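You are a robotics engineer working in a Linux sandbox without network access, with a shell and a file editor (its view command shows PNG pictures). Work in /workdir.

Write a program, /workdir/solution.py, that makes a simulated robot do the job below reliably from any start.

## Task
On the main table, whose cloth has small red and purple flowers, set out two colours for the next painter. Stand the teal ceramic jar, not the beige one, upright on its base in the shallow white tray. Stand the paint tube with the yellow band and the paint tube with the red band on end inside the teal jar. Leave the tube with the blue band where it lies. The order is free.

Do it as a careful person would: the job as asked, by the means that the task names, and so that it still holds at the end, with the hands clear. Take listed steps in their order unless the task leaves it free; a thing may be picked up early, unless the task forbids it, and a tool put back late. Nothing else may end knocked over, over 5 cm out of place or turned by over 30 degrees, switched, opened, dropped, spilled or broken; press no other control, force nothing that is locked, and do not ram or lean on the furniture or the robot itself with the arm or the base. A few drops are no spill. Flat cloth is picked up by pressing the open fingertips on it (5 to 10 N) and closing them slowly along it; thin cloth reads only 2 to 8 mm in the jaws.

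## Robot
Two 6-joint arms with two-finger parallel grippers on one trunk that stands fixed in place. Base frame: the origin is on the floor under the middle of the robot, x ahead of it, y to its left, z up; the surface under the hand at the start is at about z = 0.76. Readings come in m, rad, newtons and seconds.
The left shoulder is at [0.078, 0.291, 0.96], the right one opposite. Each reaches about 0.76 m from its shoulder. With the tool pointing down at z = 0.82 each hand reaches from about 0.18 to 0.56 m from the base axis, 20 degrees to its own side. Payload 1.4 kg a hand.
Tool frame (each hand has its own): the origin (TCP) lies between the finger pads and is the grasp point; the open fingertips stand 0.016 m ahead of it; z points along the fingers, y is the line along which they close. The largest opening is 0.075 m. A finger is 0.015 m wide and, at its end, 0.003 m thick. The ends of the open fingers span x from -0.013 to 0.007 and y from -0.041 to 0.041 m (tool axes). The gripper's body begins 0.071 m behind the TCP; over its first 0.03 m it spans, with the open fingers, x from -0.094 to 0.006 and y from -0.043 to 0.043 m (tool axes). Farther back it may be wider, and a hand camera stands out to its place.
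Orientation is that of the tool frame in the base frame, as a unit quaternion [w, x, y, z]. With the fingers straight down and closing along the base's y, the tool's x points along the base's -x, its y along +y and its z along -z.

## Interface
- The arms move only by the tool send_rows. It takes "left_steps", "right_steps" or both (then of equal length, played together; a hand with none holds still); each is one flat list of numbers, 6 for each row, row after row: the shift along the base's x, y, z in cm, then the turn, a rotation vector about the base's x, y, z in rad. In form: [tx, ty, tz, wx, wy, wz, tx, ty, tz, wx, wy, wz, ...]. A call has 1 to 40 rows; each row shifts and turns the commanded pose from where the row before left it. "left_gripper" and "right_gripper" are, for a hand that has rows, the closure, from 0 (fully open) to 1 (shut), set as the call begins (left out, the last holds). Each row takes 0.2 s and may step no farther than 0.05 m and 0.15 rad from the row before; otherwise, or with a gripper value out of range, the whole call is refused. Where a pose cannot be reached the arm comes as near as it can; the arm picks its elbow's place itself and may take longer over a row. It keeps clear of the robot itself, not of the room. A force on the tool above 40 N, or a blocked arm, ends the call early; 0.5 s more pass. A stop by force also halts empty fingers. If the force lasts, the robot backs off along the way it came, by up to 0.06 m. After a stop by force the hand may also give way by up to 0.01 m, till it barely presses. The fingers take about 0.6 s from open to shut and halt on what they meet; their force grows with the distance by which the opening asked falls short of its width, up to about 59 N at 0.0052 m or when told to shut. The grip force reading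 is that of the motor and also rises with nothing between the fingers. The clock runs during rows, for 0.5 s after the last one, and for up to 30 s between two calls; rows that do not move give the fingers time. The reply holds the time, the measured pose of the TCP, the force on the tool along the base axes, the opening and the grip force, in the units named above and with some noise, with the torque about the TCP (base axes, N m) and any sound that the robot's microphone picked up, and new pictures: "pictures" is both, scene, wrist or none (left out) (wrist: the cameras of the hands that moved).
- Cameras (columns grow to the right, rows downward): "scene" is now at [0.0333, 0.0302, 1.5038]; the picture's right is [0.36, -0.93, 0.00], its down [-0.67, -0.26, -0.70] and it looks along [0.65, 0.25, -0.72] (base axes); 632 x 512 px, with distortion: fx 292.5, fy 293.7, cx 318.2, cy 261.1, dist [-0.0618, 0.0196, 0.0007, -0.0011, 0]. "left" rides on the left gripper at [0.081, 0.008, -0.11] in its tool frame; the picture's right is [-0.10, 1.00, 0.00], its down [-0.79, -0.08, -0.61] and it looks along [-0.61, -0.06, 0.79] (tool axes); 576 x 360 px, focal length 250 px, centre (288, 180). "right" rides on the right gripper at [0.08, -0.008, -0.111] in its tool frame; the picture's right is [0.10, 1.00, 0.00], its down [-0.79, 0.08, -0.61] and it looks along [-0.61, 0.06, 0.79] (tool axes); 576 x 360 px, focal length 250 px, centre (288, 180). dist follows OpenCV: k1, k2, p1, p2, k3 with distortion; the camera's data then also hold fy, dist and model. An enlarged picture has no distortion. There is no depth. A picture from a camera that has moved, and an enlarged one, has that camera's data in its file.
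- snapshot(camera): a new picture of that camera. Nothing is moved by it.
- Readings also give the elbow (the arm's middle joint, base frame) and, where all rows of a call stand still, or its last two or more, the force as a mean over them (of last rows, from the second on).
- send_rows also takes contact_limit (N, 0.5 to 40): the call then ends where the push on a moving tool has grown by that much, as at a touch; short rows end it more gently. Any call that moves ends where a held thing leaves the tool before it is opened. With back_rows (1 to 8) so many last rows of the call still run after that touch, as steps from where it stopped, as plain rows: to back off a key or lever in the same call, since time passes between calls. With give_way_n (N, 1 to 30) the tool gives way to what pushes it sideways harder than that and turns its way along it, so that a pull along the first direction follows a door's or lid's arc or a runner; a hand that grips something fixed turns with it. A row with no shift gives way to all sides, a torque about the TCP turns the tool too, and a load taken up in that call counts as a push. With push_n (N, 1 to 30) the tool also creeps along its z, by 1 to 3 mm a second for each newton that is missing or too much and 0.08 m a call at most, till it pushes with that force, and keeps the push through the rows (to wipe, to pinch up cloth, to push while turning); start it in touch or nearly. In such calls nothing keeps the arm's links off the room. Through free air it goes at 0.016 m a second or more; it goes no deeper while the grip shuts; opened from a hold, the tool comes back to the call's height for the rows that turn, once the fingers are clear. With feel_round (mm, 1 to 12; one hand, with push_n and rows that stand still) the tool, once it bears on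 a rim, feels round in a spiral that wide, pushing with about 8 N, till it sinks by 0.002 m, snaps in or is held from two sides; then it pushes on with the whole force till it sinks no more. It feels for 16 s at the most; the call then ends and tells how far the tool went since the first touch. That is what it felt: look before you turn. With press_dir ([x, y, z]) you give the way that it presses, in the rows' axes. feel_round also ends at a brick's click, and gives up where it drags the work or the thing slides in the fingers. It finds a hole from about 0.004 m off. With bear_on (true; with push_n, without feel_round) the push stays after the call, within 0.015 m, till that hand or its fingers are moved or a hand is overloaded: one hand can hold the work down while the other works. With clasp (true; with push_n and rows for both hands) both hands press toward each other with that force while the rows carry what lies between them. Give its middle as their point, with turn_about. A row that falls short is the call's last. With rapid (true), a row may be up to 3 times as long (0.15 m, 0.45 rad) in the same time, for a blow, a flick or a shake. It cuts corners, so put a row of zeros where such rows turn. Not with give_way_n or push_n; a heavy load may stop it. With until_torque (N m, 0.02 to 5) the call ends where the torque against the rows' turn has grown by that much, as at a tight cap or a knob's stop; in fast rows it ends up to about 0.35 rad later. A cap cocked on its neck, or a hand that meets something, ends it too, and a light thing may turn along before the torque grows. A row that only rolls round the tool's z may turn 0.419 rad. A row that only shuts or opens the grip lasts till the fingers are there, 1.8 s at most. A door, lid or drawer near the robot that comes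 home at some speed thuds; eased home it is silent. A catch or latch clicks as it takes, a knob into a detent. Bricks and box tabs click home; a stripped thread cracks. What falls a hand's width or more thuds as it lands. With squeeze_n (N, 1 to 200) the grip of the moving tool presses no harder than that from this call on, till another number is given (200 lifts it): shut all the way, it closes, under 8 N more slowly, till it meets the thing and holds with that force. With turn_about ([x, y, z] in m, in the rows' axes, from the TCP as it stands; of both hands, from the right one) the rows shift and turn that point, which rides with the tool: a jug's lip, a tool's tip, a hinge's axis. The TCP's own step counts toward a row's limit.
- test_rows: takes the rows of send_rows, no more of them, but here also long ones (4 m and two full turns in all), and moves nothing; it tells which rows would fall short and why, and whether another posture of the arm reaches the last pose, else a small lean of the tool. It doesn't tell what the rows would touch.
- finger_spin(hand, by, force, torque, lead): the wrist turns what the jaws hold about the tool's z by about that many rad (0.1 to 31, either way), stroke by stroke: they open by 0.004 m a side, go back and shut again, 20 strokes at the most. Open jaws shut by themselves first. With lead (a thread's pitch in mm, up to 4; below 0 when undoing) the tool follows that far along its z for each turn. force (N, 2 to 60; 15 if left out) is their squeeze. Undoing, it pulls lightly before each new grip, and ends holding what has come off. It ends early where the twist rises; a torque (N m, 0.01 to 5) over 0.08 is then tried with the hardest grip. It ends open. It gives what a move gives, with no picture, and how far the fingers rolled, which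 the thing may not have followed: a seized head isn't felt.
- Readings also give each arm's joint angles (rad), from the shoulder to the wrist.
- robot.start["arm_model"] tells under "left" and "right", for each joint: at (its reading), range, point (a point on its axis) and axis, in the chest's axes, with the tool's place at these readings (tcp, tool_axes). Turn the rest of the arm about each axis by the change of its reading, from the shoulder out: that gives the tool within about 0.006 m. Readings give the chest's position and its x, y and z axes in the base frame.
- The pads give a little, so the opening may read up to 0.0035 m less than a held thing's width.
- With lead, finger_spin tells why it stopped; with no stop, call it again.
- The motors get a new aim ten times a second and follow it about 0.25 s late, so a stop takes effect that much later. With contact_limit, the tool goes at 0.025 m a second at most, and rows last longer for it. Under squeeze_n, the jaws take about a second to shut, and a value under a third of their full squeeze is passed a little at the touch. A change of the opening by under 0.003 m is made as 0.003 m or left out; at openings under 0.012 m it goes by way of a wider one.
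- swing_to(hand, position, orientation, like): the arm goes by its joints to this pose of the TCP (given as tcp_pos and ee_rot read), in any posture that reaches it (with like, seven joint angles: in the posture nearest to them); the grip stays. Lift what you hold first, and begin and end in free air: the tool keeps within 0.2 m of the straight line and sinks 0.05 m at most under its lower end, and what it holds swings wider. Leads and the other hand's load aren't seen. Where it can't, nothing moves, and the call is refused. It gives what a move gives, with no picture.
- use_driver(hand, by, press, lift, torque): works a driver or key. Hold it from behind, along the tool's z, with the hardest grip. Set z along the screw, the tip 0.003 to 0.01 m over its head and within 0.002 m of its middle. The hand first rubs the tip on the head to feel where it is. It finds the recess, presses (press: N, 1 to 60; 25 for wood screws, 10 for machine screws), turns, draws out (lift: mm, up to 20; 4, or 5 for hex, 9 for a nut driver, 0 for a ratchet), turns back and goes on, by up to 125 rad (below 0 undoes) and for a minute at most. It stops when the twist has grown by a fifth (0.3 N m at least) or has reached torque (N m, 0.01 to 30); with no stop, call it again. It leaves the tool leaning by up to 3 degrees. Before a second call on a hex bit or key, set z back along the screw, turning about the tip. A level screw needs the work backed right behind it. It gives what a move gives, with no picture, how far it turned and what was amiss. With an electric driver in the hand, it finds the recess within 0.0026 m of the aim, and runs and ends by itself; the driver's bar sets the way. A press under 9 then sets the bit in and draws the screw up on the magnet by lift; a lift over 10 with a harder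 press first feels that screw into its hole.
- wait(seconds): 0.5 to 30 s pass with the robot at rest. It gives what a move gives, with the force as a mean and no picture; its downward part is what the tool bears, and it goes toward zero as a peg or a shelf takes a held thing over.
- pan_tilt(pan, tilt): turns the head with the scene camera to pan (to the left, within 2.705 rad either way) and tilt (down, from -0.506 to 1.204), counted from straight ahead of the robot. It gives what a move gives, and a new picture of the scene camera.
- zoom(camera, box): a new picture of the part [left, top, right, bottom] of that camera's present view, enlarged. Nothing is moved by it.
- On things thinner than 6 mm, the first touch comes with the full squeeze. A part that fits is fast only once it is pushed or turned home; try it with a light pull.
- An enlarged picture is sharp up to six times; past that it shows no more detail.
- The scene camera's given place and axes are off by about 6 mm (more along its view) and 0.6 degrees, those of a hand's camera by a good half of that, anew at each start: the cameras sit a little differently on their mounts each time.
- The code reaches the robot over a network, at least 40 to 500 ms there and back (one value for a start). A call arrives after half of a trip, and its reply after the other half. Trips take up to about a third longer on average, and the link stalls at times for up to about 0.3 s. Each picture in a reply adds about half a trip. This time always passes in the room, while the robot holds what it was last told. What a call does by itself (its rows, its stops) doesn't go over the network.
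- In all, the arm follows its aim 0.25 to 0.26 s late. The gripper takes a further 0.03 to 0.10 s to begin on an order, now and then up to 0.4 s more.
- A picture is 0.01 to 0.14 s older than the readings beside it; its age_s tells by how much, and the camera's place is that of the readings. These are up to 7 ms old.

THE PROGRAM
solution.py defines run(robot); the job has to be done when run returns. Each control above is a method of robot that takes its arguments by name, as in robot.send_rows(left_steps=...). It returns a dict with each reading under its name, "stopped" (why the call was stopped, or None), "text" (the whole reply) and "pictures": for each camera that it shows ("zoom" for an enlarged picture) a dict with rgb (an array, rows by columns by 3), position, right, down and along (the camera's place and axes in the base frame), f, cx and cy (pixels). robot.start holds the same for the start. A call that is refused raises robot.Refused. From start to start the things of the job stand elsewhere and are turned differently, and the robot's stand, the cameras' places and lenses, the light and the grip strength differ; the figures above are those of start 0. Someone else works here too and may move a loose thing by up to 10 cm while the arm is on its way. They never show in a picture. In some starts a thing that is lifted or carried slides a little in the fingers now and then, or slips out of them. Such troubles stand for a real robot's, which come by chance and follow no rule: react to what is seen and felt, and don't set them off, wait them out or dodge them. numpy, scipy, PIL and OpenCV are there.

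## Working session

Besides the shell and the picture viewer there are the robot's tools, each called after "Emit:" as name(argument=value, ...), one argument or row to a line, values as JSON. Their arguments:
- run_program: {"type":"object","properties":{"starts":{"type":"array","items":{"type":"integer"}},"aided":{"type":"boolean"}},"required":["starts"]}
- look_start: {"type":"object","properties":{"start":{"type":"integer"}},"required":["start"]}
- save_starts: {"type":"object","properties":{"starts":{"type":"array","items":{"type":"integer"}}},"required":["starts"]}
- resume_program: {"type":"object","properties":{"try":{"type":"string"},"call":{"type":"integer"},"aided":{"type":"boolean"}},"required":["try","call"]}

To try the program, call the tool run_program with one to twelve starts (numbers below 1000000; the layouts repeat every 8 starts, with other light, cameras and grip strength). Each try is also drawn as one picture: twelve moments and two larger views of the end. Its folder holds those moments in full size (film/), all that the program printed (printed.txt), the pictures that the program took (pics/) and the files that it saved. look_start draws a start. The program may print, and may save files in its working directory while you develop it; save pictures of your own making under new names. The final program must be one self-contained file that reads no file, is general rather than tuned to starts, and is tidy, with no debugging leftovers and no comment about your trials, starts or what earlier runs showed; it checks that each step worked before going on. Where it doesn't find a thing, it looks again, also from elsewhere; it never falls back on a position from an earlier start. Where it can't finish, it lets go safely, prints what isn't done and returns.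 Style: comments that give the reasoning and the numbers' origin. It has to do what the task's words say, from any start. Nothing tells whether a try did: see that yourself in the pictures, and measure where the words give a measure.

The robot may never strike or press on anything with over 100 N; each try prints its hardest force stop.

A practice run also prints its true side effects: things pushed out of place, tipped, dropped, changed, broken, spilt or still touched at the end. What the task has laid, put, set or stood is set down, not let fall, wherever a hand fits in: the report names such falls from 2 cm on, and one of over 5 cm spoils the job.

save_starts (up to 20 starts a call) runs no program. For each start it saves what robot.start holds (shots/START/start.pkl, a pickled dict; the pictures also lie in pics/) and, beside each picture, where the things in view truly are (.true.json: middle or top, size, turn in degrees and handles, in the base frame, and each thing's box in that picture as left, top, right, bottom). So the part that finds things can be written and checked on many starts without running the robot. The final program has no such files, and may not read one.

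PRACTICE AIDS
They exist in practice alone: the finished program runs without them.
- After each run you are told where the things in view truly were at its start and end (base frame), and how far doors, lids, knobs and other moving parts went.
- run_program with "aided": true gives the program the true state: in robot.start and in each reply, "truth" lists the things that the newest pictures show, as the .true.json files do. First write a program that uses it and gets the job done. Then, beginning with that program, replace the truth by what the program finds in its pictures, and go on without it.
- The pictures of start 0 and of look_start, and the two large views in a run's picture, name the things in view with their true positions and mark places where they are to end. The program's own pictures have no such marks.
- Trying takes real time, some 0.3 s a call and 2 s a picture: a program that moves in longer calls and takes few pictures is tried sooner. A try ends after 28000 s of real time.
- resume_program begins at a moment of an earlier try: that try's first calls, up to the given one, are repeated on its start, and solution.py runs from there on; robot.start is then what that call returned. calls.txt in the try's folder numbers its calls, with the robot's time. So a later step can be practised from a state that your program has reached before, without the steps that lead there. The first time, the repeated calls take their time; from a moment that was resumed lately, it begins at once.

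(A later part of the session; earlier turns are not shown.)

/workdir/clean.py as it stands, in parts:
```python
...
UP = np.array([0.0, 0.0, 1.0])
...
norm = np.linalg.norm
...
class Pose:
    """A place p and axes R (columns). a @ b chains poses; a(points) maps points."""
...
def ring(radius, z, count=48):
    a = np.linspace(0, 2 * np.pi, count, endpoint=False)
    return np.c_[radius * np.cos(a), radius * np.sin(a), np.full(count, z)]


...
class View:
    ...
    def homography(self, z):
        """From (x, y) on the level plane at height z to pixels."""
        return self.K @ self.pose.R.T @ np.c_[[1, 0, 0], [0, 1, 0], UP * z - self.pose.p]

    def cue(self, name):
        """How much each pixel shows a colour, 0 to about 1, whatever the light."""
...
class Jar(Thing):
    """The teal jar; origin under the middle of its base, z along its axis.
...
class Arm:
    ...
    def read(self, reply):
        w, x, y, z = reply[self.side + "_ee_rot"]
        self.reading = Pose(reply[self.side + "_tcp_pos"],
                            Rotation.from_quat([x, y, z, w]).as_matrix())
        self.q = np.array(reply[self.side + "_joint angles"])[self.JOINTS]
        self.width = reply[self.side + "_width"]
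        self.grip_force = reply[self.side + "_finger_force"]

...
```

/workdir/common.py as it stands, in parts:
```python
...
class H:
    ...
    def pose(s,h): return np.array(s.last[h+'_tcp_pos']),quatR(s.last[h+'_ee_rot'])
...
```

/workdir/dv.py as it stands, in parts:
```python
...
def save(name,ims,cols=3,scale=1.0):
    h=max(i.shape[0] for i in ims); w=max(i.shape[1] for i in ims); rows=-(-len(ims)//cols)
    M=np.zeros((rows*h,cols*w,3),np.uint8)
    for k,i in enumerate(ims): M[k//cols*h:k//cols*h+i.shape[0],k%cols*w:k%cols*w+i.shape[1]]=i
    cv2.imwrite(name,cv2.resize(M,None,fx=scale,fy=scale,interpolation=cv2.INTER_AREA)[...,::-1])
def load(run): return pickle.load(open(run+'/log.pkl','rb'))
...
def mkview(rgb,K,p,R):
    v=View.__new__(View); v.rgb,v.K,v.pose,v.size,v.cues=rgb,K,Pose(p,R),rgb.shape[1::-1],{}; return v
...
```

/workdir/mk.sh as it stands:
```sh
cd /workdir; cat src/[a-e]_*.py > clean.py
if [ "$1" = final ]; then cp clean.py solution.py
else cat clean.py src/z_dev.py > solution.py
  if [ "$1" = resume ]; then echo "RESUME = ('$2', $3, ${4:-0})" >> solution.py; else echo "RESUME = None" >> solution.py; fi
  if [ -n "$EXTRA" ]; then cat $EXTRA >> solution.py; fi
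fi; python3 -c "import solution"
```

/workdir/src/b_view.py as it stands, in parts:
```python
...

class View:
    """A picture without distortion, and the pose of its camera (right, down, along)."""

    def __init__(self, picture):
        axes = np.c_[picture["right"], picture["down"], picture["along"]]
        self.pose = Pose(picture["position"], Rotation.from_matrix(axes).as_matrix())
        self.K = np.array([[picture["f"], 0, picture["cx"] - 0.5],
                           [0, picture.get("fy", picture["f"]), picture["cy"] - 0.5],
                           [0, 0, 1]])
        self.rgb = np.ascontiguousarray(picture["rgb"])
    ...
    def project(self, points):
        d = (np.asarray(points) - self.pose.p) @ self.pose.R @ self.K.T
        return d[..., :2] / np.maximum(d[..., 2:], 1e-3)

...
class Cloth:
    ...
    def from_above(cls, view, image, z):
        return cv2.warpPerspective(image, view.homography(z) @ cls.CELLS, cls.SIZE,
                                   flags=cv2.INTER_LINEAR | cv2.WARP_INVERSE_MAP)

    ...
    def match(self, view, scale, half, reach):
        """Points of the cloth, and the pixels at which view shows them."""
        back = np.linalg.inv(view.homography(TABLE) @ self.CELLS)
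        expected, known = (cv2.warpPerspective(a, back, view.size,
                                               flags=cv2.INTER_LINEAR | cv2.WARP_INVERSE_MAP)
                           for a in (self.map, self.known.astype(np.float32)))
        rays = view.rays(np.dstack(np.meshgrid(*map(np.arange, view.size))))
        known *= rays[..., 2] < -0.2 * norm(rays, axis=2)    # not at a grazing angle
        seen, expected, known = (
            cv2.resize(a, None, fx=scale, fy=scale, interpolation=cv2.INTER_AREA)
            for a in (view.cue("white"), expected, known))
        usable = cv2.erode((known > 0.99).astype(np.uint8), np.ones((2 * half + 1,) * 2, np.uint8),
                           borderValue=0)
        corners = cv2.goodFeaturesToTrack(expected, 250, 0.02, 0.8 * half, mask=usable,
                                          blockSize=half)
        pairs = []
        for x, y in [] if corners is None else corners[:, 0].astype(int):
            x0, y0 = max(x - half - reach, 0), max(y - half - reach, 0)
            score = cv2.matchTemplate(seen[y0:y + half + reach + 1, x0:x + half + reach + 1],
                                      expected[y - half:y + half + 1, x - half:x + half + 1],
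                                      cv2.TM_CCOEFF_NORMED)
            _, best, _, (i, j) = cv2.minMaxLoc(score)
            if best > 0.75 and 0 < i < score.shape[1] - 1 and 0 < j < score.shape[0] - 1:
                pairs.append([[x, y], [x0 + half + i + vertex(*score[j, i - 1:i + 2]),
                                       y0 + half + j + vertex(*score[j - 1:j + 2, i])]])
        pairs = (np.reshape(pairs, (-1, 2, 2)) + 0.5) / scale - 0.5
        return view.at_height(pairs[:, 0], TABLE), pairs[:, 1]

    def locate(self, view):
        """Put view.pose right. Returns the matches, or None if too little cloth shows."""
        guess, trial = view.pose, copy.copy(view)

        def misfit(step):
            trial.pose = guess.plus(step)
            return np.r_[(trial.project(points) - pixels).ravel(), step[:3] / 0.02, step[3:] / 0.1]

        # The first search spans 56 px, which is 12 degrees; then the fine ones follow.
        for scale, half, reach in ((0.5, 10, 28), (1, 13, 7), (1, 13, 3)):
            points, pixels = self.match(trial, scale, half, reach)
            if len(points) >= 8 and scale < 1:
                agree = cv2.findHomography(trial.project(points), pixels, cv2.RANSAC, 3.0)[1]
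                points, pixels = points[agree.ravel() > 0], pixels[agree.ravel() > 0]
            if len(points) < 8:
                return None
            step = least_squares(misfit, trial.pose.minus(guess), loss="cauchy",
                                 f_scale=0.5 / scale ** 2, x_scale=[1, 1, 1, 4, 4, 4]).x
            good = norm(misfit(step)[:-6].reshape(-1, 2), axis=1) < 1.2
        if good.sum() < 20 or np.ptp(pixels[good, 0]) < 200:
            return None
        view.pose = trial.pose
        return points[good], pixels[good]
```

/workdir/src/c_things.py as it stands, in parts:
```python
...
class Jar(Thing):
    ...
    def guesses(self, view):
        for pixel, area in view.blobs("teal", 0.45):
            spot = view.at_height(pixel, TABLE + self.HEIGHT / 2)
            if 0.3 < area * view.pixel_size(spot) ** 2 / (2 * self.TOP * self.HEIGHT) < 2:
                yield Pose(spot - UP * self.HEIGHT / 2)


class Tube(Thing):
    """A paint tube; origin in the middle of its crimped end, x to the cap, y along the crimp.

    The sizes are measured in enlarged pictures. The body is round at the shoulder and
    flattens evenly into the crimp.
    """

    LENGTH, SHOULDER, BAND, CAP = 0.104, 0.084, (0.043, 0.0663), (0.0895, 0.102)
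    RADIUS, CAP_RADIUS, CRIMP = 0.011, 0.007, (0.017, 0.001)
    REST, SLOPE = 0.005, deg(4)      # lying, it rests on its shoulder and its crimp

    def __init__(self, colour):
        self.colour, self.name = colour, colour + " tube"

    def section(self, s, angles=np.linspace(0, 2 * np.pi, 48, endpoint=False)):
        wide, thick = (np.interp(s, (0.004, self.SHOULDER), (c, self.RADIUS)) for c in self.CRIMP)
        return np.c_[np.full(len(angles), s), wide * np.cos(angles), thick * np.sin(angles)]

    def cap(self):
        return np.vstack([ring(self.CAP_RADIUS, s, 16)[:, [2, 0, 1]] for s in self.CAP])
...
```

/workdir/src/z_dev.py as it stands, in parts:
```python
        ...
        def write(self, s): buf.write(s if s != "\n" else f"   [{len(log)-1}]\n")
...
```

View /workdir/m.png

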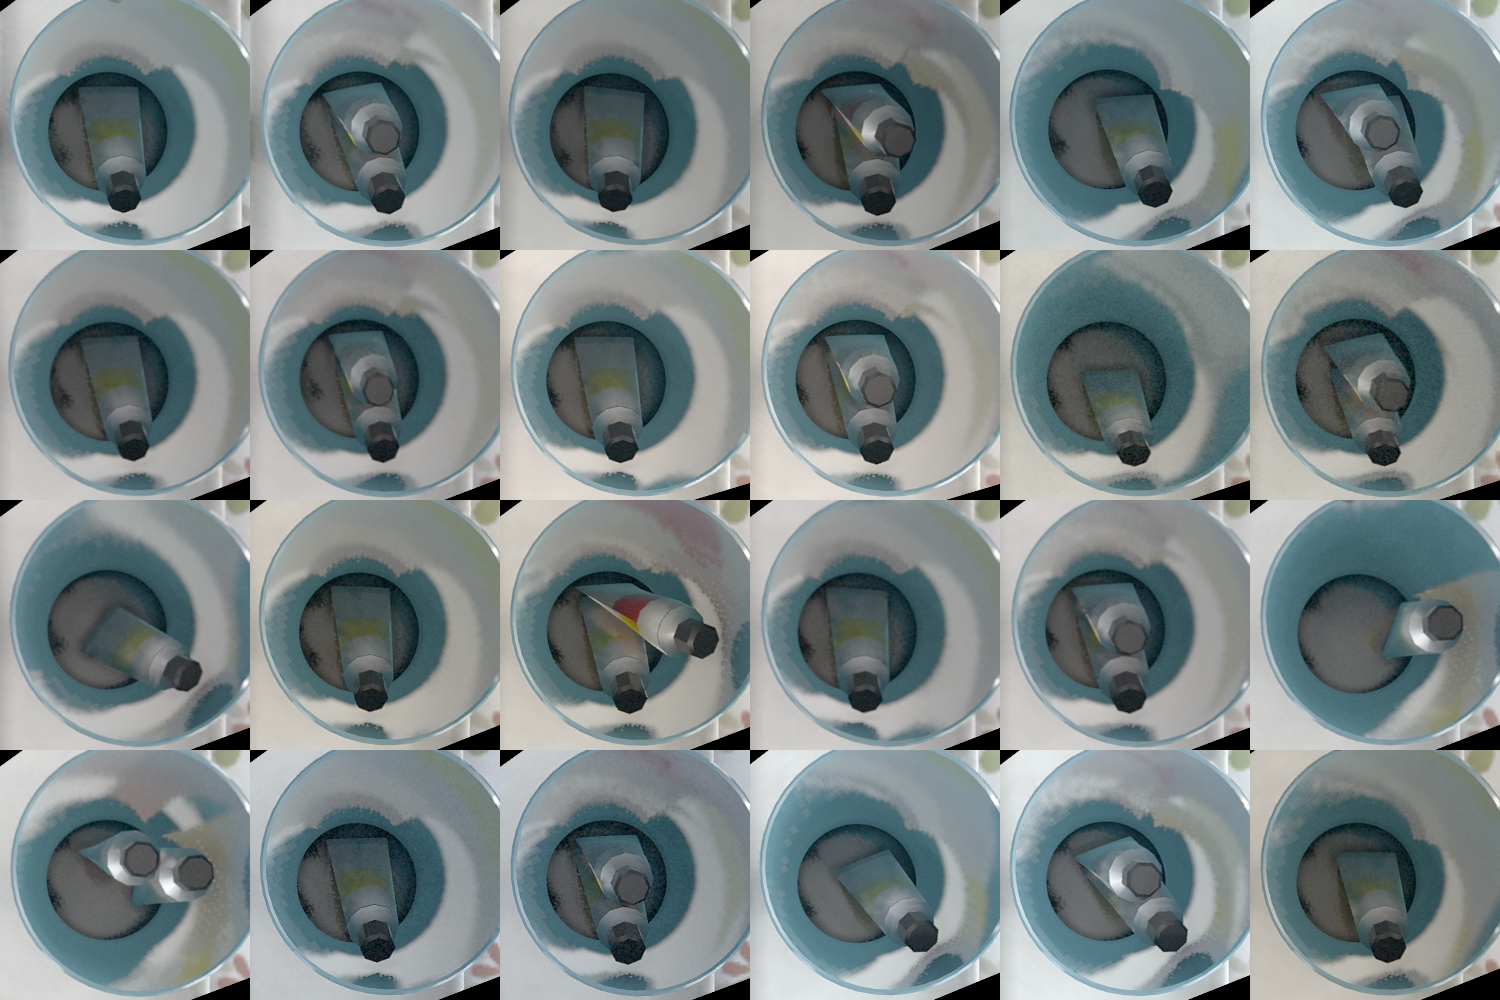

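```bash
cd /workdir; cat > t43.py <<'E'
from dv import *
import sys
D=pickle.load(open('peeks.pkl','rb'))
def top(view,jar,im):
    centre = jar.pose(UP*(Jar.FLOOR+0.097))
    cells=np.array([[0.0005,0,centre[0]-0.05],[0,0.0005,centre[1]-0.05],[0,0,1]])
    return cv2.warpPerspective(im, view.homography(centre[2])@cells,(200,200),flags=cv2.INTER_LINEAR|cv2.WARP_INVERSE_MAP)
yy,xx=np.mgrid[:200,:200].astype(np.float32)
def score(v,j,var):
    rgb=top(v,j,v.rgb.astype(np.float32))
    lg=np.log(cv2.GaussianBlur(rgb.mean(2),(0,0),0.8)+var['c'])
    gx,gy=cv2.Sobel(lg,-1,1,0)/8,cv2.Sobel(lg,-1,0,1)/8
    mag=np.hypot(gx,gy)
    best=[]
    for rad in var['rads']:
        sc=[]
        for a in np.linspace(0,2*np.pi,32,endpoint=False):
            c,s=np.float32(np.cos(a)),np.float32(np.sin(a))
            e=np.clip((gx*c+gy*s)/(mag+var['m']),0,1)**var['p']
            sc.append(np.max([cv2.remap(e,xx+(rad+d)*c,yy+(rad+d)*s,cv2.INTER_LINEAR) for d in var['d']],0))
        best.append(np.mean(sc,0))
    s=np.max(best,0)*(np.hypot(xx-100,yy-100)<85)
    return s,rgb
for var in [dict(c=4,rads=(13.5,),d=(-1,0,1),m=0.01,p=2),dict(c=4,rads=(13,14.5),d=(-1,0,1),m=0.02,p=2),dict(c=4,rads=(13,14,15),d=(-.7,.7),m=0.005,p=4),dict(c=4,rads=(14,),d=(-1.5,0,1.5),m=0.005,p=4)]:
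    T,F=[],[]
    for r,k,f in D:
        v=mkview(*f['views'][0]); j=Jar(); j.pose=Pose(*f['after'])
        s,rgb=score(v,j,var)
        n=1 if '057_start14' in r else (1,1,2)[k] if '070_start8' in r else k+1
        P=[]
        for i in range(3):
            _,m,_,p=cv2.minMaxLoc(s); P.append(m); cv2.circle(s,p,24,0,-1)
        T.append(P[n-1]); F.append(P[n])
    print(var); print(np.sort(T).round(2)[:10],np.sort(F).round(2)[-10:])
E
python3 t43.py
```

```text
{'c': 4, 'rads': (13.5,), 'd': (-1, 0, 1), 'm': 0.01, 'p': 2}
[0.66 0.69 0.71 0.71 0.73 0.74 0.74 0.76 0.77 0.77] [0.56 0.56 0.57 0.58 0.58 0.59 0.59 0.6  0.61 0.62]
{'c': 4, 'rads': (13, 14.5), 'd': (-1, 0, 1), 'm': 0.02, 'p': 2}
[0.62 0.65 0.67 0.68 0.69 0.73 0.73 0.74 0.77 0.78] [0.5  0.51 0.51 0.51 0.51 0.52 0.52 0.52 0.53 0.54]
{'c': 4, 'rads': (13, 14, 15), 'd': (-0.7, 0.7), 'm': 0.005, 'p': 4}
[0.57 0.66 0.67 0.69 0.72 0.73 0.74 0.76 0.76 0.76] [0.5  0.5  0.5  0.5  0.5  0.51 0.52 0.52 0.52 0.53]
{'c': 4, 'rads': (14,), 'd': (-1.5, 0, 1.5), 'm': 0.005, 'p': 4}
[0.64 0.66 0.69 0.7  0.74 0.74 0.75 0.76 0.8  0.8 ] [0.5  0.5  0.51 0.51 0.52 0.52 0.54 0.55 0.55 0.55]
```

```bash
cd /workdir; cat > t44.py <<'E'
from dv import *
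exec(open('t43.py').read().split('def score')[0])
def score(v,j,var):
    rgb=top(v,j,v.rgb.astype(np.float32))
    lg=np.log(cv2.GaussianBlur(rgb.mean(2),(0,0),var['b'])+var['c'])
    gx,gy=cv2.Sobel(lg,-1,1,0)/8,cv2.Sobel(lg,-1,0,1)/8
    mag=np.hypot(gx,gy)
    best=[]
    for rad in var['rads']:
        sc=[]
        for a in np.linspace(0,2*np.pi,32,endpoint=False):
            c,s=np.float32(np.cos(a)),np.float32(np.sin(a))
            e=np.clip((gx*c+gy*s)/(mag+var['m']),0,1)**var['p']
            sc.append(np.max([cv2.remap(e,xx+(rad+d)*c,yy+(rad+d)*s,cv2.INTER_LINEAR) for d in var['d']],0))
        best.append(np.mean(sc,0))
    s=np.max(best,0)*(np.hypot(xx-100,yy-100)<85)
    return s,rgb
for var in [dict(b=0.8,c=4,rads=(14,),d=(-1.5,0,1.5),m=0.02,p=2),dict(b=0.8,c=4,rads=(14,),d=(-1.5,0,1.5),m=0.03,p=2),dict(b=0.8,c=4,rads=(14,),d=(-2,-1,0,1,2),m=0.03,p=2),dict(b=0.5,c=4,rads=(14,),d=(-2,-1,0,1,2),m=0.04,p=2),dict(b=0.8,c=4,rads=(14,),d=(-2,-1,0,1,2),m=0.015,p=4)]:
    T,F,ims,TT,FT=[],[],[],[],[]
    for r,k,f in D:
        v=mkview(*f['views'][0]); j=Jar(); j.pose=Pose(*f['after'])
        s,rgb=score(v,j,var)
        teal=cv2.blur(top(v,j,v.cue('teal')),(17,17))
        n=1 if '057_start14' in r else (1,1,2)[k] if '070_start8' in r else k+1
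        P=[]; im=((rgb/255)**0.5*255).astype(np.uint8)
        for i in range(3):
            _,m,_,p=cv2.minMaxLoc(s); P.append(m); cv2.circle(s,p,24,0,-1)
            if i<=n: cv2.circle(im,p,3,(255,0,0) if i==n else (0,255,0),-1); (FT if i==n else TT).append(teal[p[1],p[0]])
        T.append(P[n-1]); F.append(P[n]); ims.append(im)
    print(var); print(np.sort(T).round(2)[:10],np.sort(F).round(2)[-10:])
print(np.sort(TT).round(2),np.array(FT)[np.argsort(F)].round(2))
save('m.png',ims,8,1.0)
E
python3 t44.py
```

```text
{'b': 0.8, 'c': 4, 'rads': (14,), 'd': (-1.5, 0, 1.5), 'm': 0.02, 'p': 2}
[0.64 0.66 0.66 0.69 0.71 0.72 0.73 0.73 0.79 0.79] [0.51 0.51 0.52 0.52 0.53 0.53 0.53 0.54 0.54 0.54]
{'b': 0.8, 'c': 4, 'rads': (14,), 'd': (-1.5, 0, 1.5), 'm': 0.03, 'p': 2}
[0.59 0.6  0.62 0.64 0.64 0.66 0.66 0.67 0.73 0.73] [0.46 0.46 0.46 0.47 0.47 0.47 0.48 0.48 0.48 0.48]
{'b': 0.8, 'c': 4, 'rads': (14,), 'd': (-2, -1, 0, 1, 2), 'm': 0.03, 'p': 2}
[0.62 0.64 0.66 0.66 0.68 0.68 0.68 0.68 0.74 0.75] [0.49 0.49 0.49 0.49 0.49 0.49 0.49 0.49 0.49 0.5 ]
{'b': 0.5, 'c': 4, 'rads': (14,), 'd': (-2, -1, 0, 1, 2), 'm': 0.04, 'p': 2}
[0.61 0.62 0.62 0.65 0.66 0.68 0.68 0.68 0.73 0.73] [0.46 0.46 0.46 0.47 0.47 0.47 0.47 0.47 0.47 0.48]
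{'b': 0.8, 'c': 4, 'rads': (14,), 'd': (-2, -1, 0, 1, 2), 'm': 0.015, 'p': 4}
[0.57 0.58 0.61 0.61 0.63 0.63 0.63 0.63 0.71 0.72] [0.42 0.42 0.42 0.42 0.42 0.42 0.42 0.43 0.43 0.43]
[0.   0.   0.   0.01 0.01 0.01 0.02 0.02 0.02 0.02 0.03 0.03 0.04 0.09 0.09 0.1  0.1  0.11 0.11 0.11 0.11 0.12 0.13 0.13 0.13 0.13 0.14 0.14 0.15 0.16 0.16 0.17 0.17 0.17 0.17 0.18 0.18
 0.18 0.19 0.19 0.2  0.2  0.21] [0.96 1.   0.95 0.93 0.8  0.96 0.71 0.91 0.96 0.95 0.89 0.93 1.   0.95 0.98 0.97 0.93 0.22 0.93 0.84 0.26 0.81 0.78 0.2  0.9  0.23 0.95 0.98 0.38 0.91 0.7 ]
```

View /workdir/m.png

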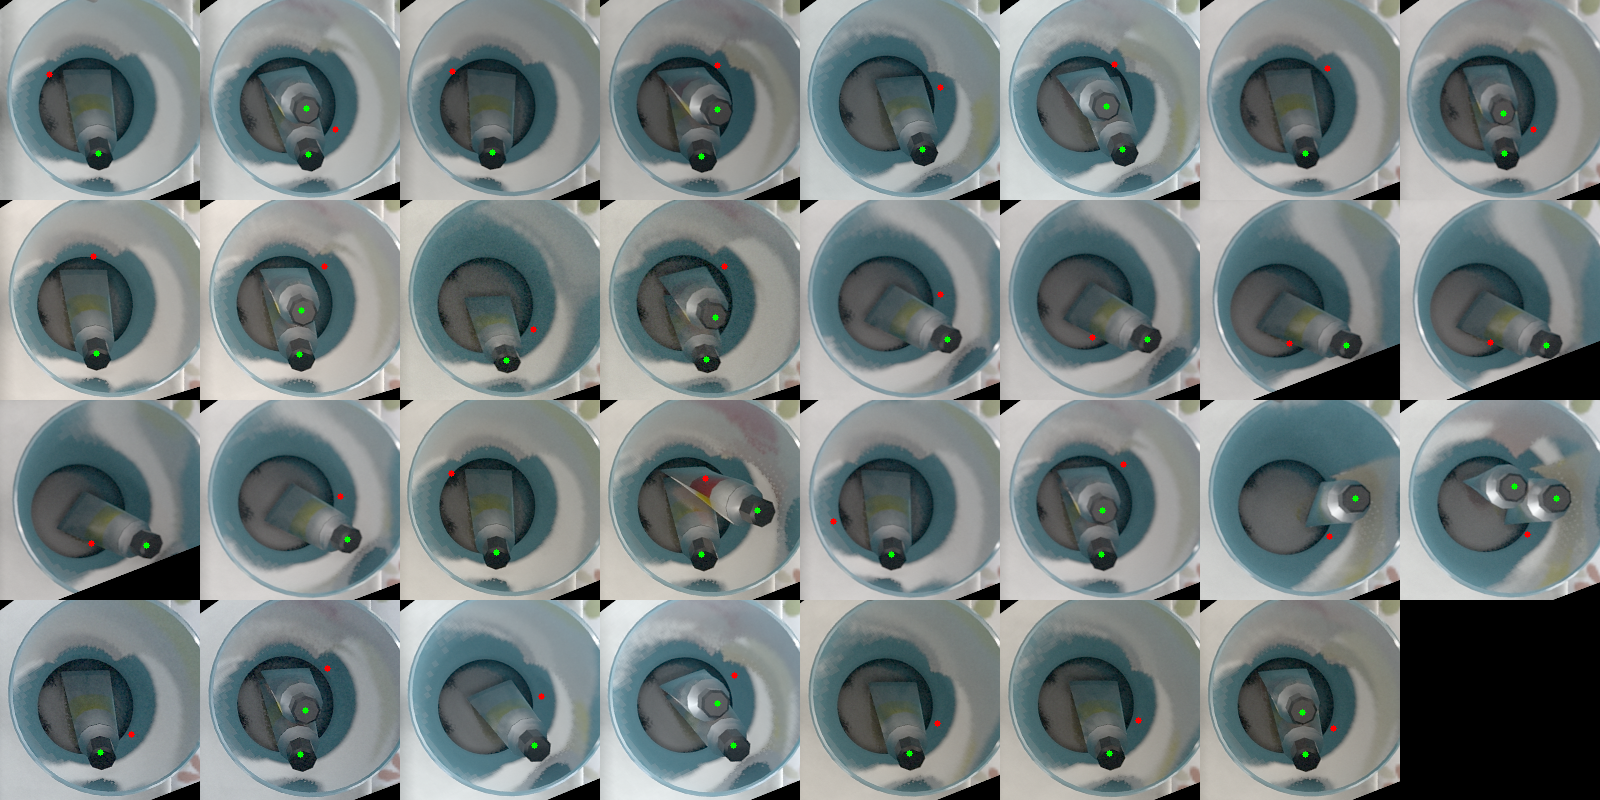

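```bash
cd /workdir; for r in runs/070_* runs/057_*; do echo $r $(grep -h "  cap" $r/out.txt | awk '{print $2}' | tr '\n' ' '); done; echo; grep -n -v "off \|route\|miss" runs/070_start8/out.txt | sed -n 14,90p | cut -c1-200
```

```text
runs/070_start13
runs/070_start14 0.49 0.55 0.56 0.57 0.57 0.65 0.72 0.72 0.73
runs/070_start15 0.5 0.52 0.58 0.56 0.56 0.56 0.58 0.54 0.55 0.6 0.61
runs/070_start16 0.53 0.54 0.57 0.64 0.58 0.71
runs/070_start3 0.54 0.55 0.59 0.58 0.58 0.59 0.55 0.68 0.66 0.66 0.66 0.62
runs/070_start8 0.55 0.55 0.57 0.59 0.58 0.54 0.0 0.0 0.56 0.57 0.67 0.65
runs/057_start13 0.67 0.67 0.76 0.77 0.52 0.53 0.56 0.52 0.51 0.57 0.61 0.61 0.59 0.59 0.59
runs/057_start14 0.56 0.68 0.65 0.59 0.62 0.67 0.69 0.75 0.73 0.73 0.0 0.0 0.0 0.0
runs/057_start3 0.49 0.57 0.46 0.54 0.56 0.56 0.53 0.27 0.29 0.34 0.32 0.33 0.0 0.0
runs/057_start8 0.69 0.58 0.66 0.65 0.53 0.53 0.62 0.61 0.62

25:  jar seen 0.99 [ 0.8 -0.6 -0.7] False 0.723   [33]
27:  width 0.0093 59.1   [34]
28:  held 0.93 [  6.   0.  -1.  25. -99.  -0.] 0.0074   [37]
29:  head 0.7 [ -6.  -3.   0. -13.   8.  -0.] [0.7674 0.1693 0.8122] [-0.084  -0.0336  0.9959]   [38]
30:  held 0.96 [ 2. -1.  0. -0. -9. -0.] 0.0074   [42]
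31:  head 0.73 [-1. -3.  1. -9.  6. -0.] [0.5898 0.1596 0.8241] [-0.0178  0.0112  0.9998]   [43]
32:  tray 0.84 [0.5871 0.1621 0.76  ]   [43]
33:  down [  2.  -2.   4.  -8. -11.   3.]   [46]
35:  survey tea [597. 159. 828.] 17 0.63; whi [586. 162. 772.] 90 0.84; yel [522. -48. 769.] -174 0.98; red [522. -96. 769.] 179 0.99; blu [ 523. -145.  769.] 170 0.96;   [54]
36:  style right [12.  0.] (False, 0.044)   [54]
38:  tube seen 0.99 [ 0.1  0.2 -0. ] True   [57]
39:  tube seen 0.99 [ 0.2 -0.  -0. ] True   [62]
41:  tube seen 0.82 [0.2 0.3 0. ] True   [66]
43:  pinch 0.0288 0.0   [69]
44:  pinch 0.0275 3.2   [72]
45:  pinch 0.0272 5.1   [75]
46:  hands 1 0.026850943640256184   [77]
47:  offer [25. 28.] 1 0.0 0.42 -0.04   [77]
49:  in air 0.82 2 [-0.7  0.5 -0.7] [ 1.1  0.  -1.2] True 0.0272 5.4 0.6   [81]
50:  in air 0.81 2 [0.1 0.2 0.1] [-0.3  0.3  0.3] True 0.0272 5.1 0.7   [87]
51:  foot [0.6 0.  1.2]   [87]
53:  cap 0.55 [-0.7 -3.9 -2.4] True   [90]
54:  cap 0.55 [-1.  -2.9 -2.2] True   [94]
56:  cap 0.57 [-0.9 -1.  -0.7] True   [98]
58:  cap 0.59 [-0.8 -0.7 -0.7] True   [104]
60:  pinch 0.0243 0.4   [108]
61:  pinch 0.0227 3.2   [111]
62:  pinch 0.025 0.2   [114]
63:  pinch 0.023 0.3   [117]
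64:  stopped stopped in row 3 (left hand): the held thing left the tool; the commanded pose is now the measured one   [120]
65:  pinch 0.0221 6.9   [120]
67:  in air 0.84 2 [ 0.6 -1.8 -3.5] [ 1.1  0.7 -1.3] True 0.0221 6.6 -0.6   [126]
69:  in air 0.76 2 [-1.9  0.6 -0.8] [0.8 2.3 0.7] True 0.0221 6.5 -0.8   [131]
70:  jar 0.76 [3.2 0.5 0. ] True   [131]
72:  in air 0.72 2 [-1.  -0.   0.3] [-0.1  0.4 -1.4] True 0.0221 6.8 -0.7   [135]
73:  jar 0.61 [-0.2  1.1  0. ] True   [135]
75:  jar 0.6 [ 0.2 -0.6  0. ] True   [139]
77:  jar 0.66 [-0.2 -0.3  0. ] True   [142]
79:  foot [  1.9 -12.8  15.1]   [144]
80:  hold [-2.2 -0.5  8.4] [-0.4506  0.0205 -0.8925]   [144]
82:  survey tea [598. 159. 828.] -8 0.65; whi [586. 162. 772.] 90 0.85; red [522. -96. 769.] 178 0.99; blu [ 523. -145.  769.] 170 0.96;   [151]
85:  peek 0.4014084507042254   [155]
86:  style right [12.  0.] (False, 0.044)   [155]
88:  tube seen 0.99 [-0. -0.  0.] True   [158]
89:  tube seen 0.99 [ 0.3  0.  -0. ] True   [162]
91:  tube seen 0.92 [0.2 0.1 0. ] True   [167]
93:  pinch 0.0282 0.1   [170]
94:  stopped stopped in row 3 (right hand): the held thing left the tool; the commanded pose is now the measured one   [173]
95:  pinch 0.0272 6.3   [173]
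96:  hands 1 0.02871694073148169   [175]
97:  offer [25. 28.] 1 0.0 0.42 -0.04   [175]
99:  in air 0.85 2 [0.  0.6 0.5] [ 0.2 -0.5 -0.3] True 0.0272 5.9 0.5   [179]
100:  in air 0.85 2 [ 0.  -0.1 -0. ] [-0.3  0.   0.2] True 0.0272 5.8 0.4   [185]
101:  foot [-0.7  1.6  1.6]   [185]
102:  in air 0.88 2 [ 0.4 -0.2  0.7] [-0.5 -0.9 -0.1] True 0.0272 6.0 0.5   [189]
103:  foot [-0.3 -0.6  0.9]   [189]
105:  cap 0.58 [-0.3 -4.6 -3.4] True   [192]
106:  cap 0.54 [-0.9 -3.  -2.8] True   [198]
108:  cap 0.0 [0. 0. 0.] True   [203]
110:  cap 0.0 [0. 0. 0.] True   [208]
112:  pinch 0.0246 0.7   [212]
113:  pinch 0.0237 0.1   [215]
114:  pinch 0.0218 0.9   [218]
115:  pinch 0.0208 0.3   [221]
116:  pinch 0.0189 1.2   [224]
117:  pinch 0.0182 1.1   [227]
118:Setback: the fingers got no hold on the red tube   [227]
119:  recover left None 0.0182 [0.3648 0.018  0.8049]   [228]
120:  recover right None 0.0454 [ 0.385  -0.0081  0.7973]   [228]
123:  survey tea [601. 160. 828.] -21 0.65; whi [586. 162. 772.] 90 0.85; red [398. -21. 769.] 135 0.95; blu [ 523. -145.  769.] 170 0.96;   [237]
126:  peek 0.425531914893617   [241]
127:  style right [12.  0.] (False, 0.044)   [241]
129:  tube seen 1.0 [ 0.3  0.2 -0. ] True   [244]
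130:  tube seen 0.91 [ 0.2 -0.2  0. ] True   [248]
132:  tube seen 0.81 [ 0.2 -0.2  0. ] True   [251]
134:  pinch 0.0285 0.1   [254]
135:  pinch 0.0272 4.7   [257]
```

```bash
cd /workdir; rm -rf src_bak3; cp -r src src_bak3; grep -h "Setback" runs/04[1-7]_*/out.txt runs/057_*/out.txt runs/070_*/out.txt 2>/dev/null | sed 's/\[[0-9]*\]//; s/row [0-9]*/row N/' | cut -c1-110 | sort | uniq -c | sort -rn | head -20
python3 - <<'E'
import re
p='src/c_things.py'; s=open(p).read()
s=s.replace('''                yield Pose(spot - UP * self.HEIGHT / 2)

''','''                yield Pose(spot - UP * self.HEIGHT / 2)

    def count_caps(self, view):
        """How many caps of standing tubes a picture from above shows inside it."""
        # The level of the caps, as seen from straight above, in cells of 0.5 mm.
        x, y, z = self.pose(UP * (self.FLOOR + np.mean(Tube.CAP)))
        cells = view.homography(z) @ [[0.0005, 0, x - 0.05], [0, 0.0005, y - 0.05], [0, 0, 1]]
        grey, teal = (cv2.warpPerspective(image, cells, (200, 200), flags=BACKWARDS)
                      for image in (view.rgb.mean(2, np.float32), view.cue("teal")))
        grey = np.log(cv2.GaussianBlur(grey, (0, 0), 0.8) + 4)      # it is dim in there
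        slope = np.dstack(np.gradient(grey))
        slope /= norm(slope, axis=2, keepdims=True) + 0.015
        # A cap has a dark edge all round, 14 cells out. Shadows have only arcs, and are teal.
        score = -0.2 * cv2.blur(teal, (17, 17))
        for outward in ring(1, 0, 32)[:, :2]:
            edge = np.clip(slope @ outward, 0, 1) ** 4
            score += np.max([np.roll(edge, -np.rint(r * outward).astype(int), (0, 1))
                             for r in range(12, 17)], 0) / 32
        caps = (score > 0.47) & (np.hypot(*np.mgrid[-100:100, -100:100]) < self.TOP / 0.0005)
        return cv2.connectedComponents(cv2.dilate(caps.astype(np.uint8), np.ones((9, 9))))[0] - 1

''')
open(p,'w').write(s)
p='src/b_view.py'; s=open(p).read()
s=s.replace('''        return cv2.warpPerspective(image, view.homography(z) @ cls.CELLS, cls.SIZE,
                                   flags=cv2.INTER_LINEAR | cv2.WARP_INVERSE_MAP)''','''        return cv2.warpPerspective(image, view.homography(z) @ cls.CELLS, cls.SIZE, flags=BACKWARDS)''')
s=s.replace('''        expected, known = (cv2.warpPerspective(a, back, view.size,
                                               flags=cv2.INTER_LINEAR | cv2.WARP_INVERSE_MAP)
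''','''        expected, known = (cv2.warpPerspective(a, back, view.size, flags=BACKWARDS)
''')
s=s.replace('''class View:
''','''BACKWARDS = cv2.INTER_LINEAR | cv2.WARP_INVERSE_MAP     # a warp given from result to source


class View:
''',1)
s=s.replace('''                agree = cv2.findHomography(trial.project(points), pixels, cv2.RANSAC, 3.0)[1]
                points, pixels''','''                warp, agree = cv2.findHomography(trial.project(points), pixels, cv2.RANSAC, 3.0)
                if warp is None:
                    return None
                points, pixels''')
open(p,'w').write(s)
E
bash mk.sh; cat > t45.py <<'E'
from dv import *
import inspect,textwrap
src=textwrap.dedent(inspect.getsource(Jar.count_caps)).replace("    caps = (","    global SC; SC=score*(np.hypot(*np.mgrid[-100:100, -100:100]) < 86)\n    caps = (")
exec(src)
D=pickle.load(open('peeks.pkl','rb')); T,F=[],[]; ok=0
for r,k,f in D:
    v=mkview(*f['views'][0]); j=Jar(); j.pose=Pose(*f['after'])
    n=1 if '057_start14' in r else (1,1,2)[k] if '070_start8' in r else k+1
    ok+=count_caps(j,v)==n; s=SC.astype(np.float32); P=[]
    for i in range(3):
        _,m,_,p=cv2.minMaxLoc(s); P.append(m); cv2.circle(s,p,24,0,-1)
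    T.append(P[n-1]); F.append(P[n])
print(ok,len(D),np.sort(T).round(2)[:10],np.sort(F).round(2)[-10:])
E
python3 t45.py
```

```text
     19 Setback: the jar is out of reach   
     12 Setback: the jar is not where it was   
      8 Setback: a move ended early (stopped in row N (right hand): the held thing left the tool; the commanded pose i
      5 Setback: the yellow tube is not as it should be in the fingers   
      4 Setback: the hand does not get to its place   
      4 Setback: a move ended early (stopped in row N (left hand): the held thing left the tool; the commanded pose is
      3 Setback: the red tube is not to be seen   
      3 Setback: the fingers got no hold on the red tube   
      2 Setback: the red tube is not as it should be in the fingers   
      2 Setback: the fingers got no hold on the yellow tube   
      1 Setback: the other hand got no hold on the yellow tube   
      1 Setback: the other hand got no hold on the red tube   
      1 Setback: a move ended early (out of reach)   
31 31 [0.6  0.61 0.62 0.65 0.65 0.66 0.67 0.69 0.7  0.7 ] [0.38 0.38 0.38 0.39 0.39 0.39 0.39 0.39 0.4  0.4 ]
```

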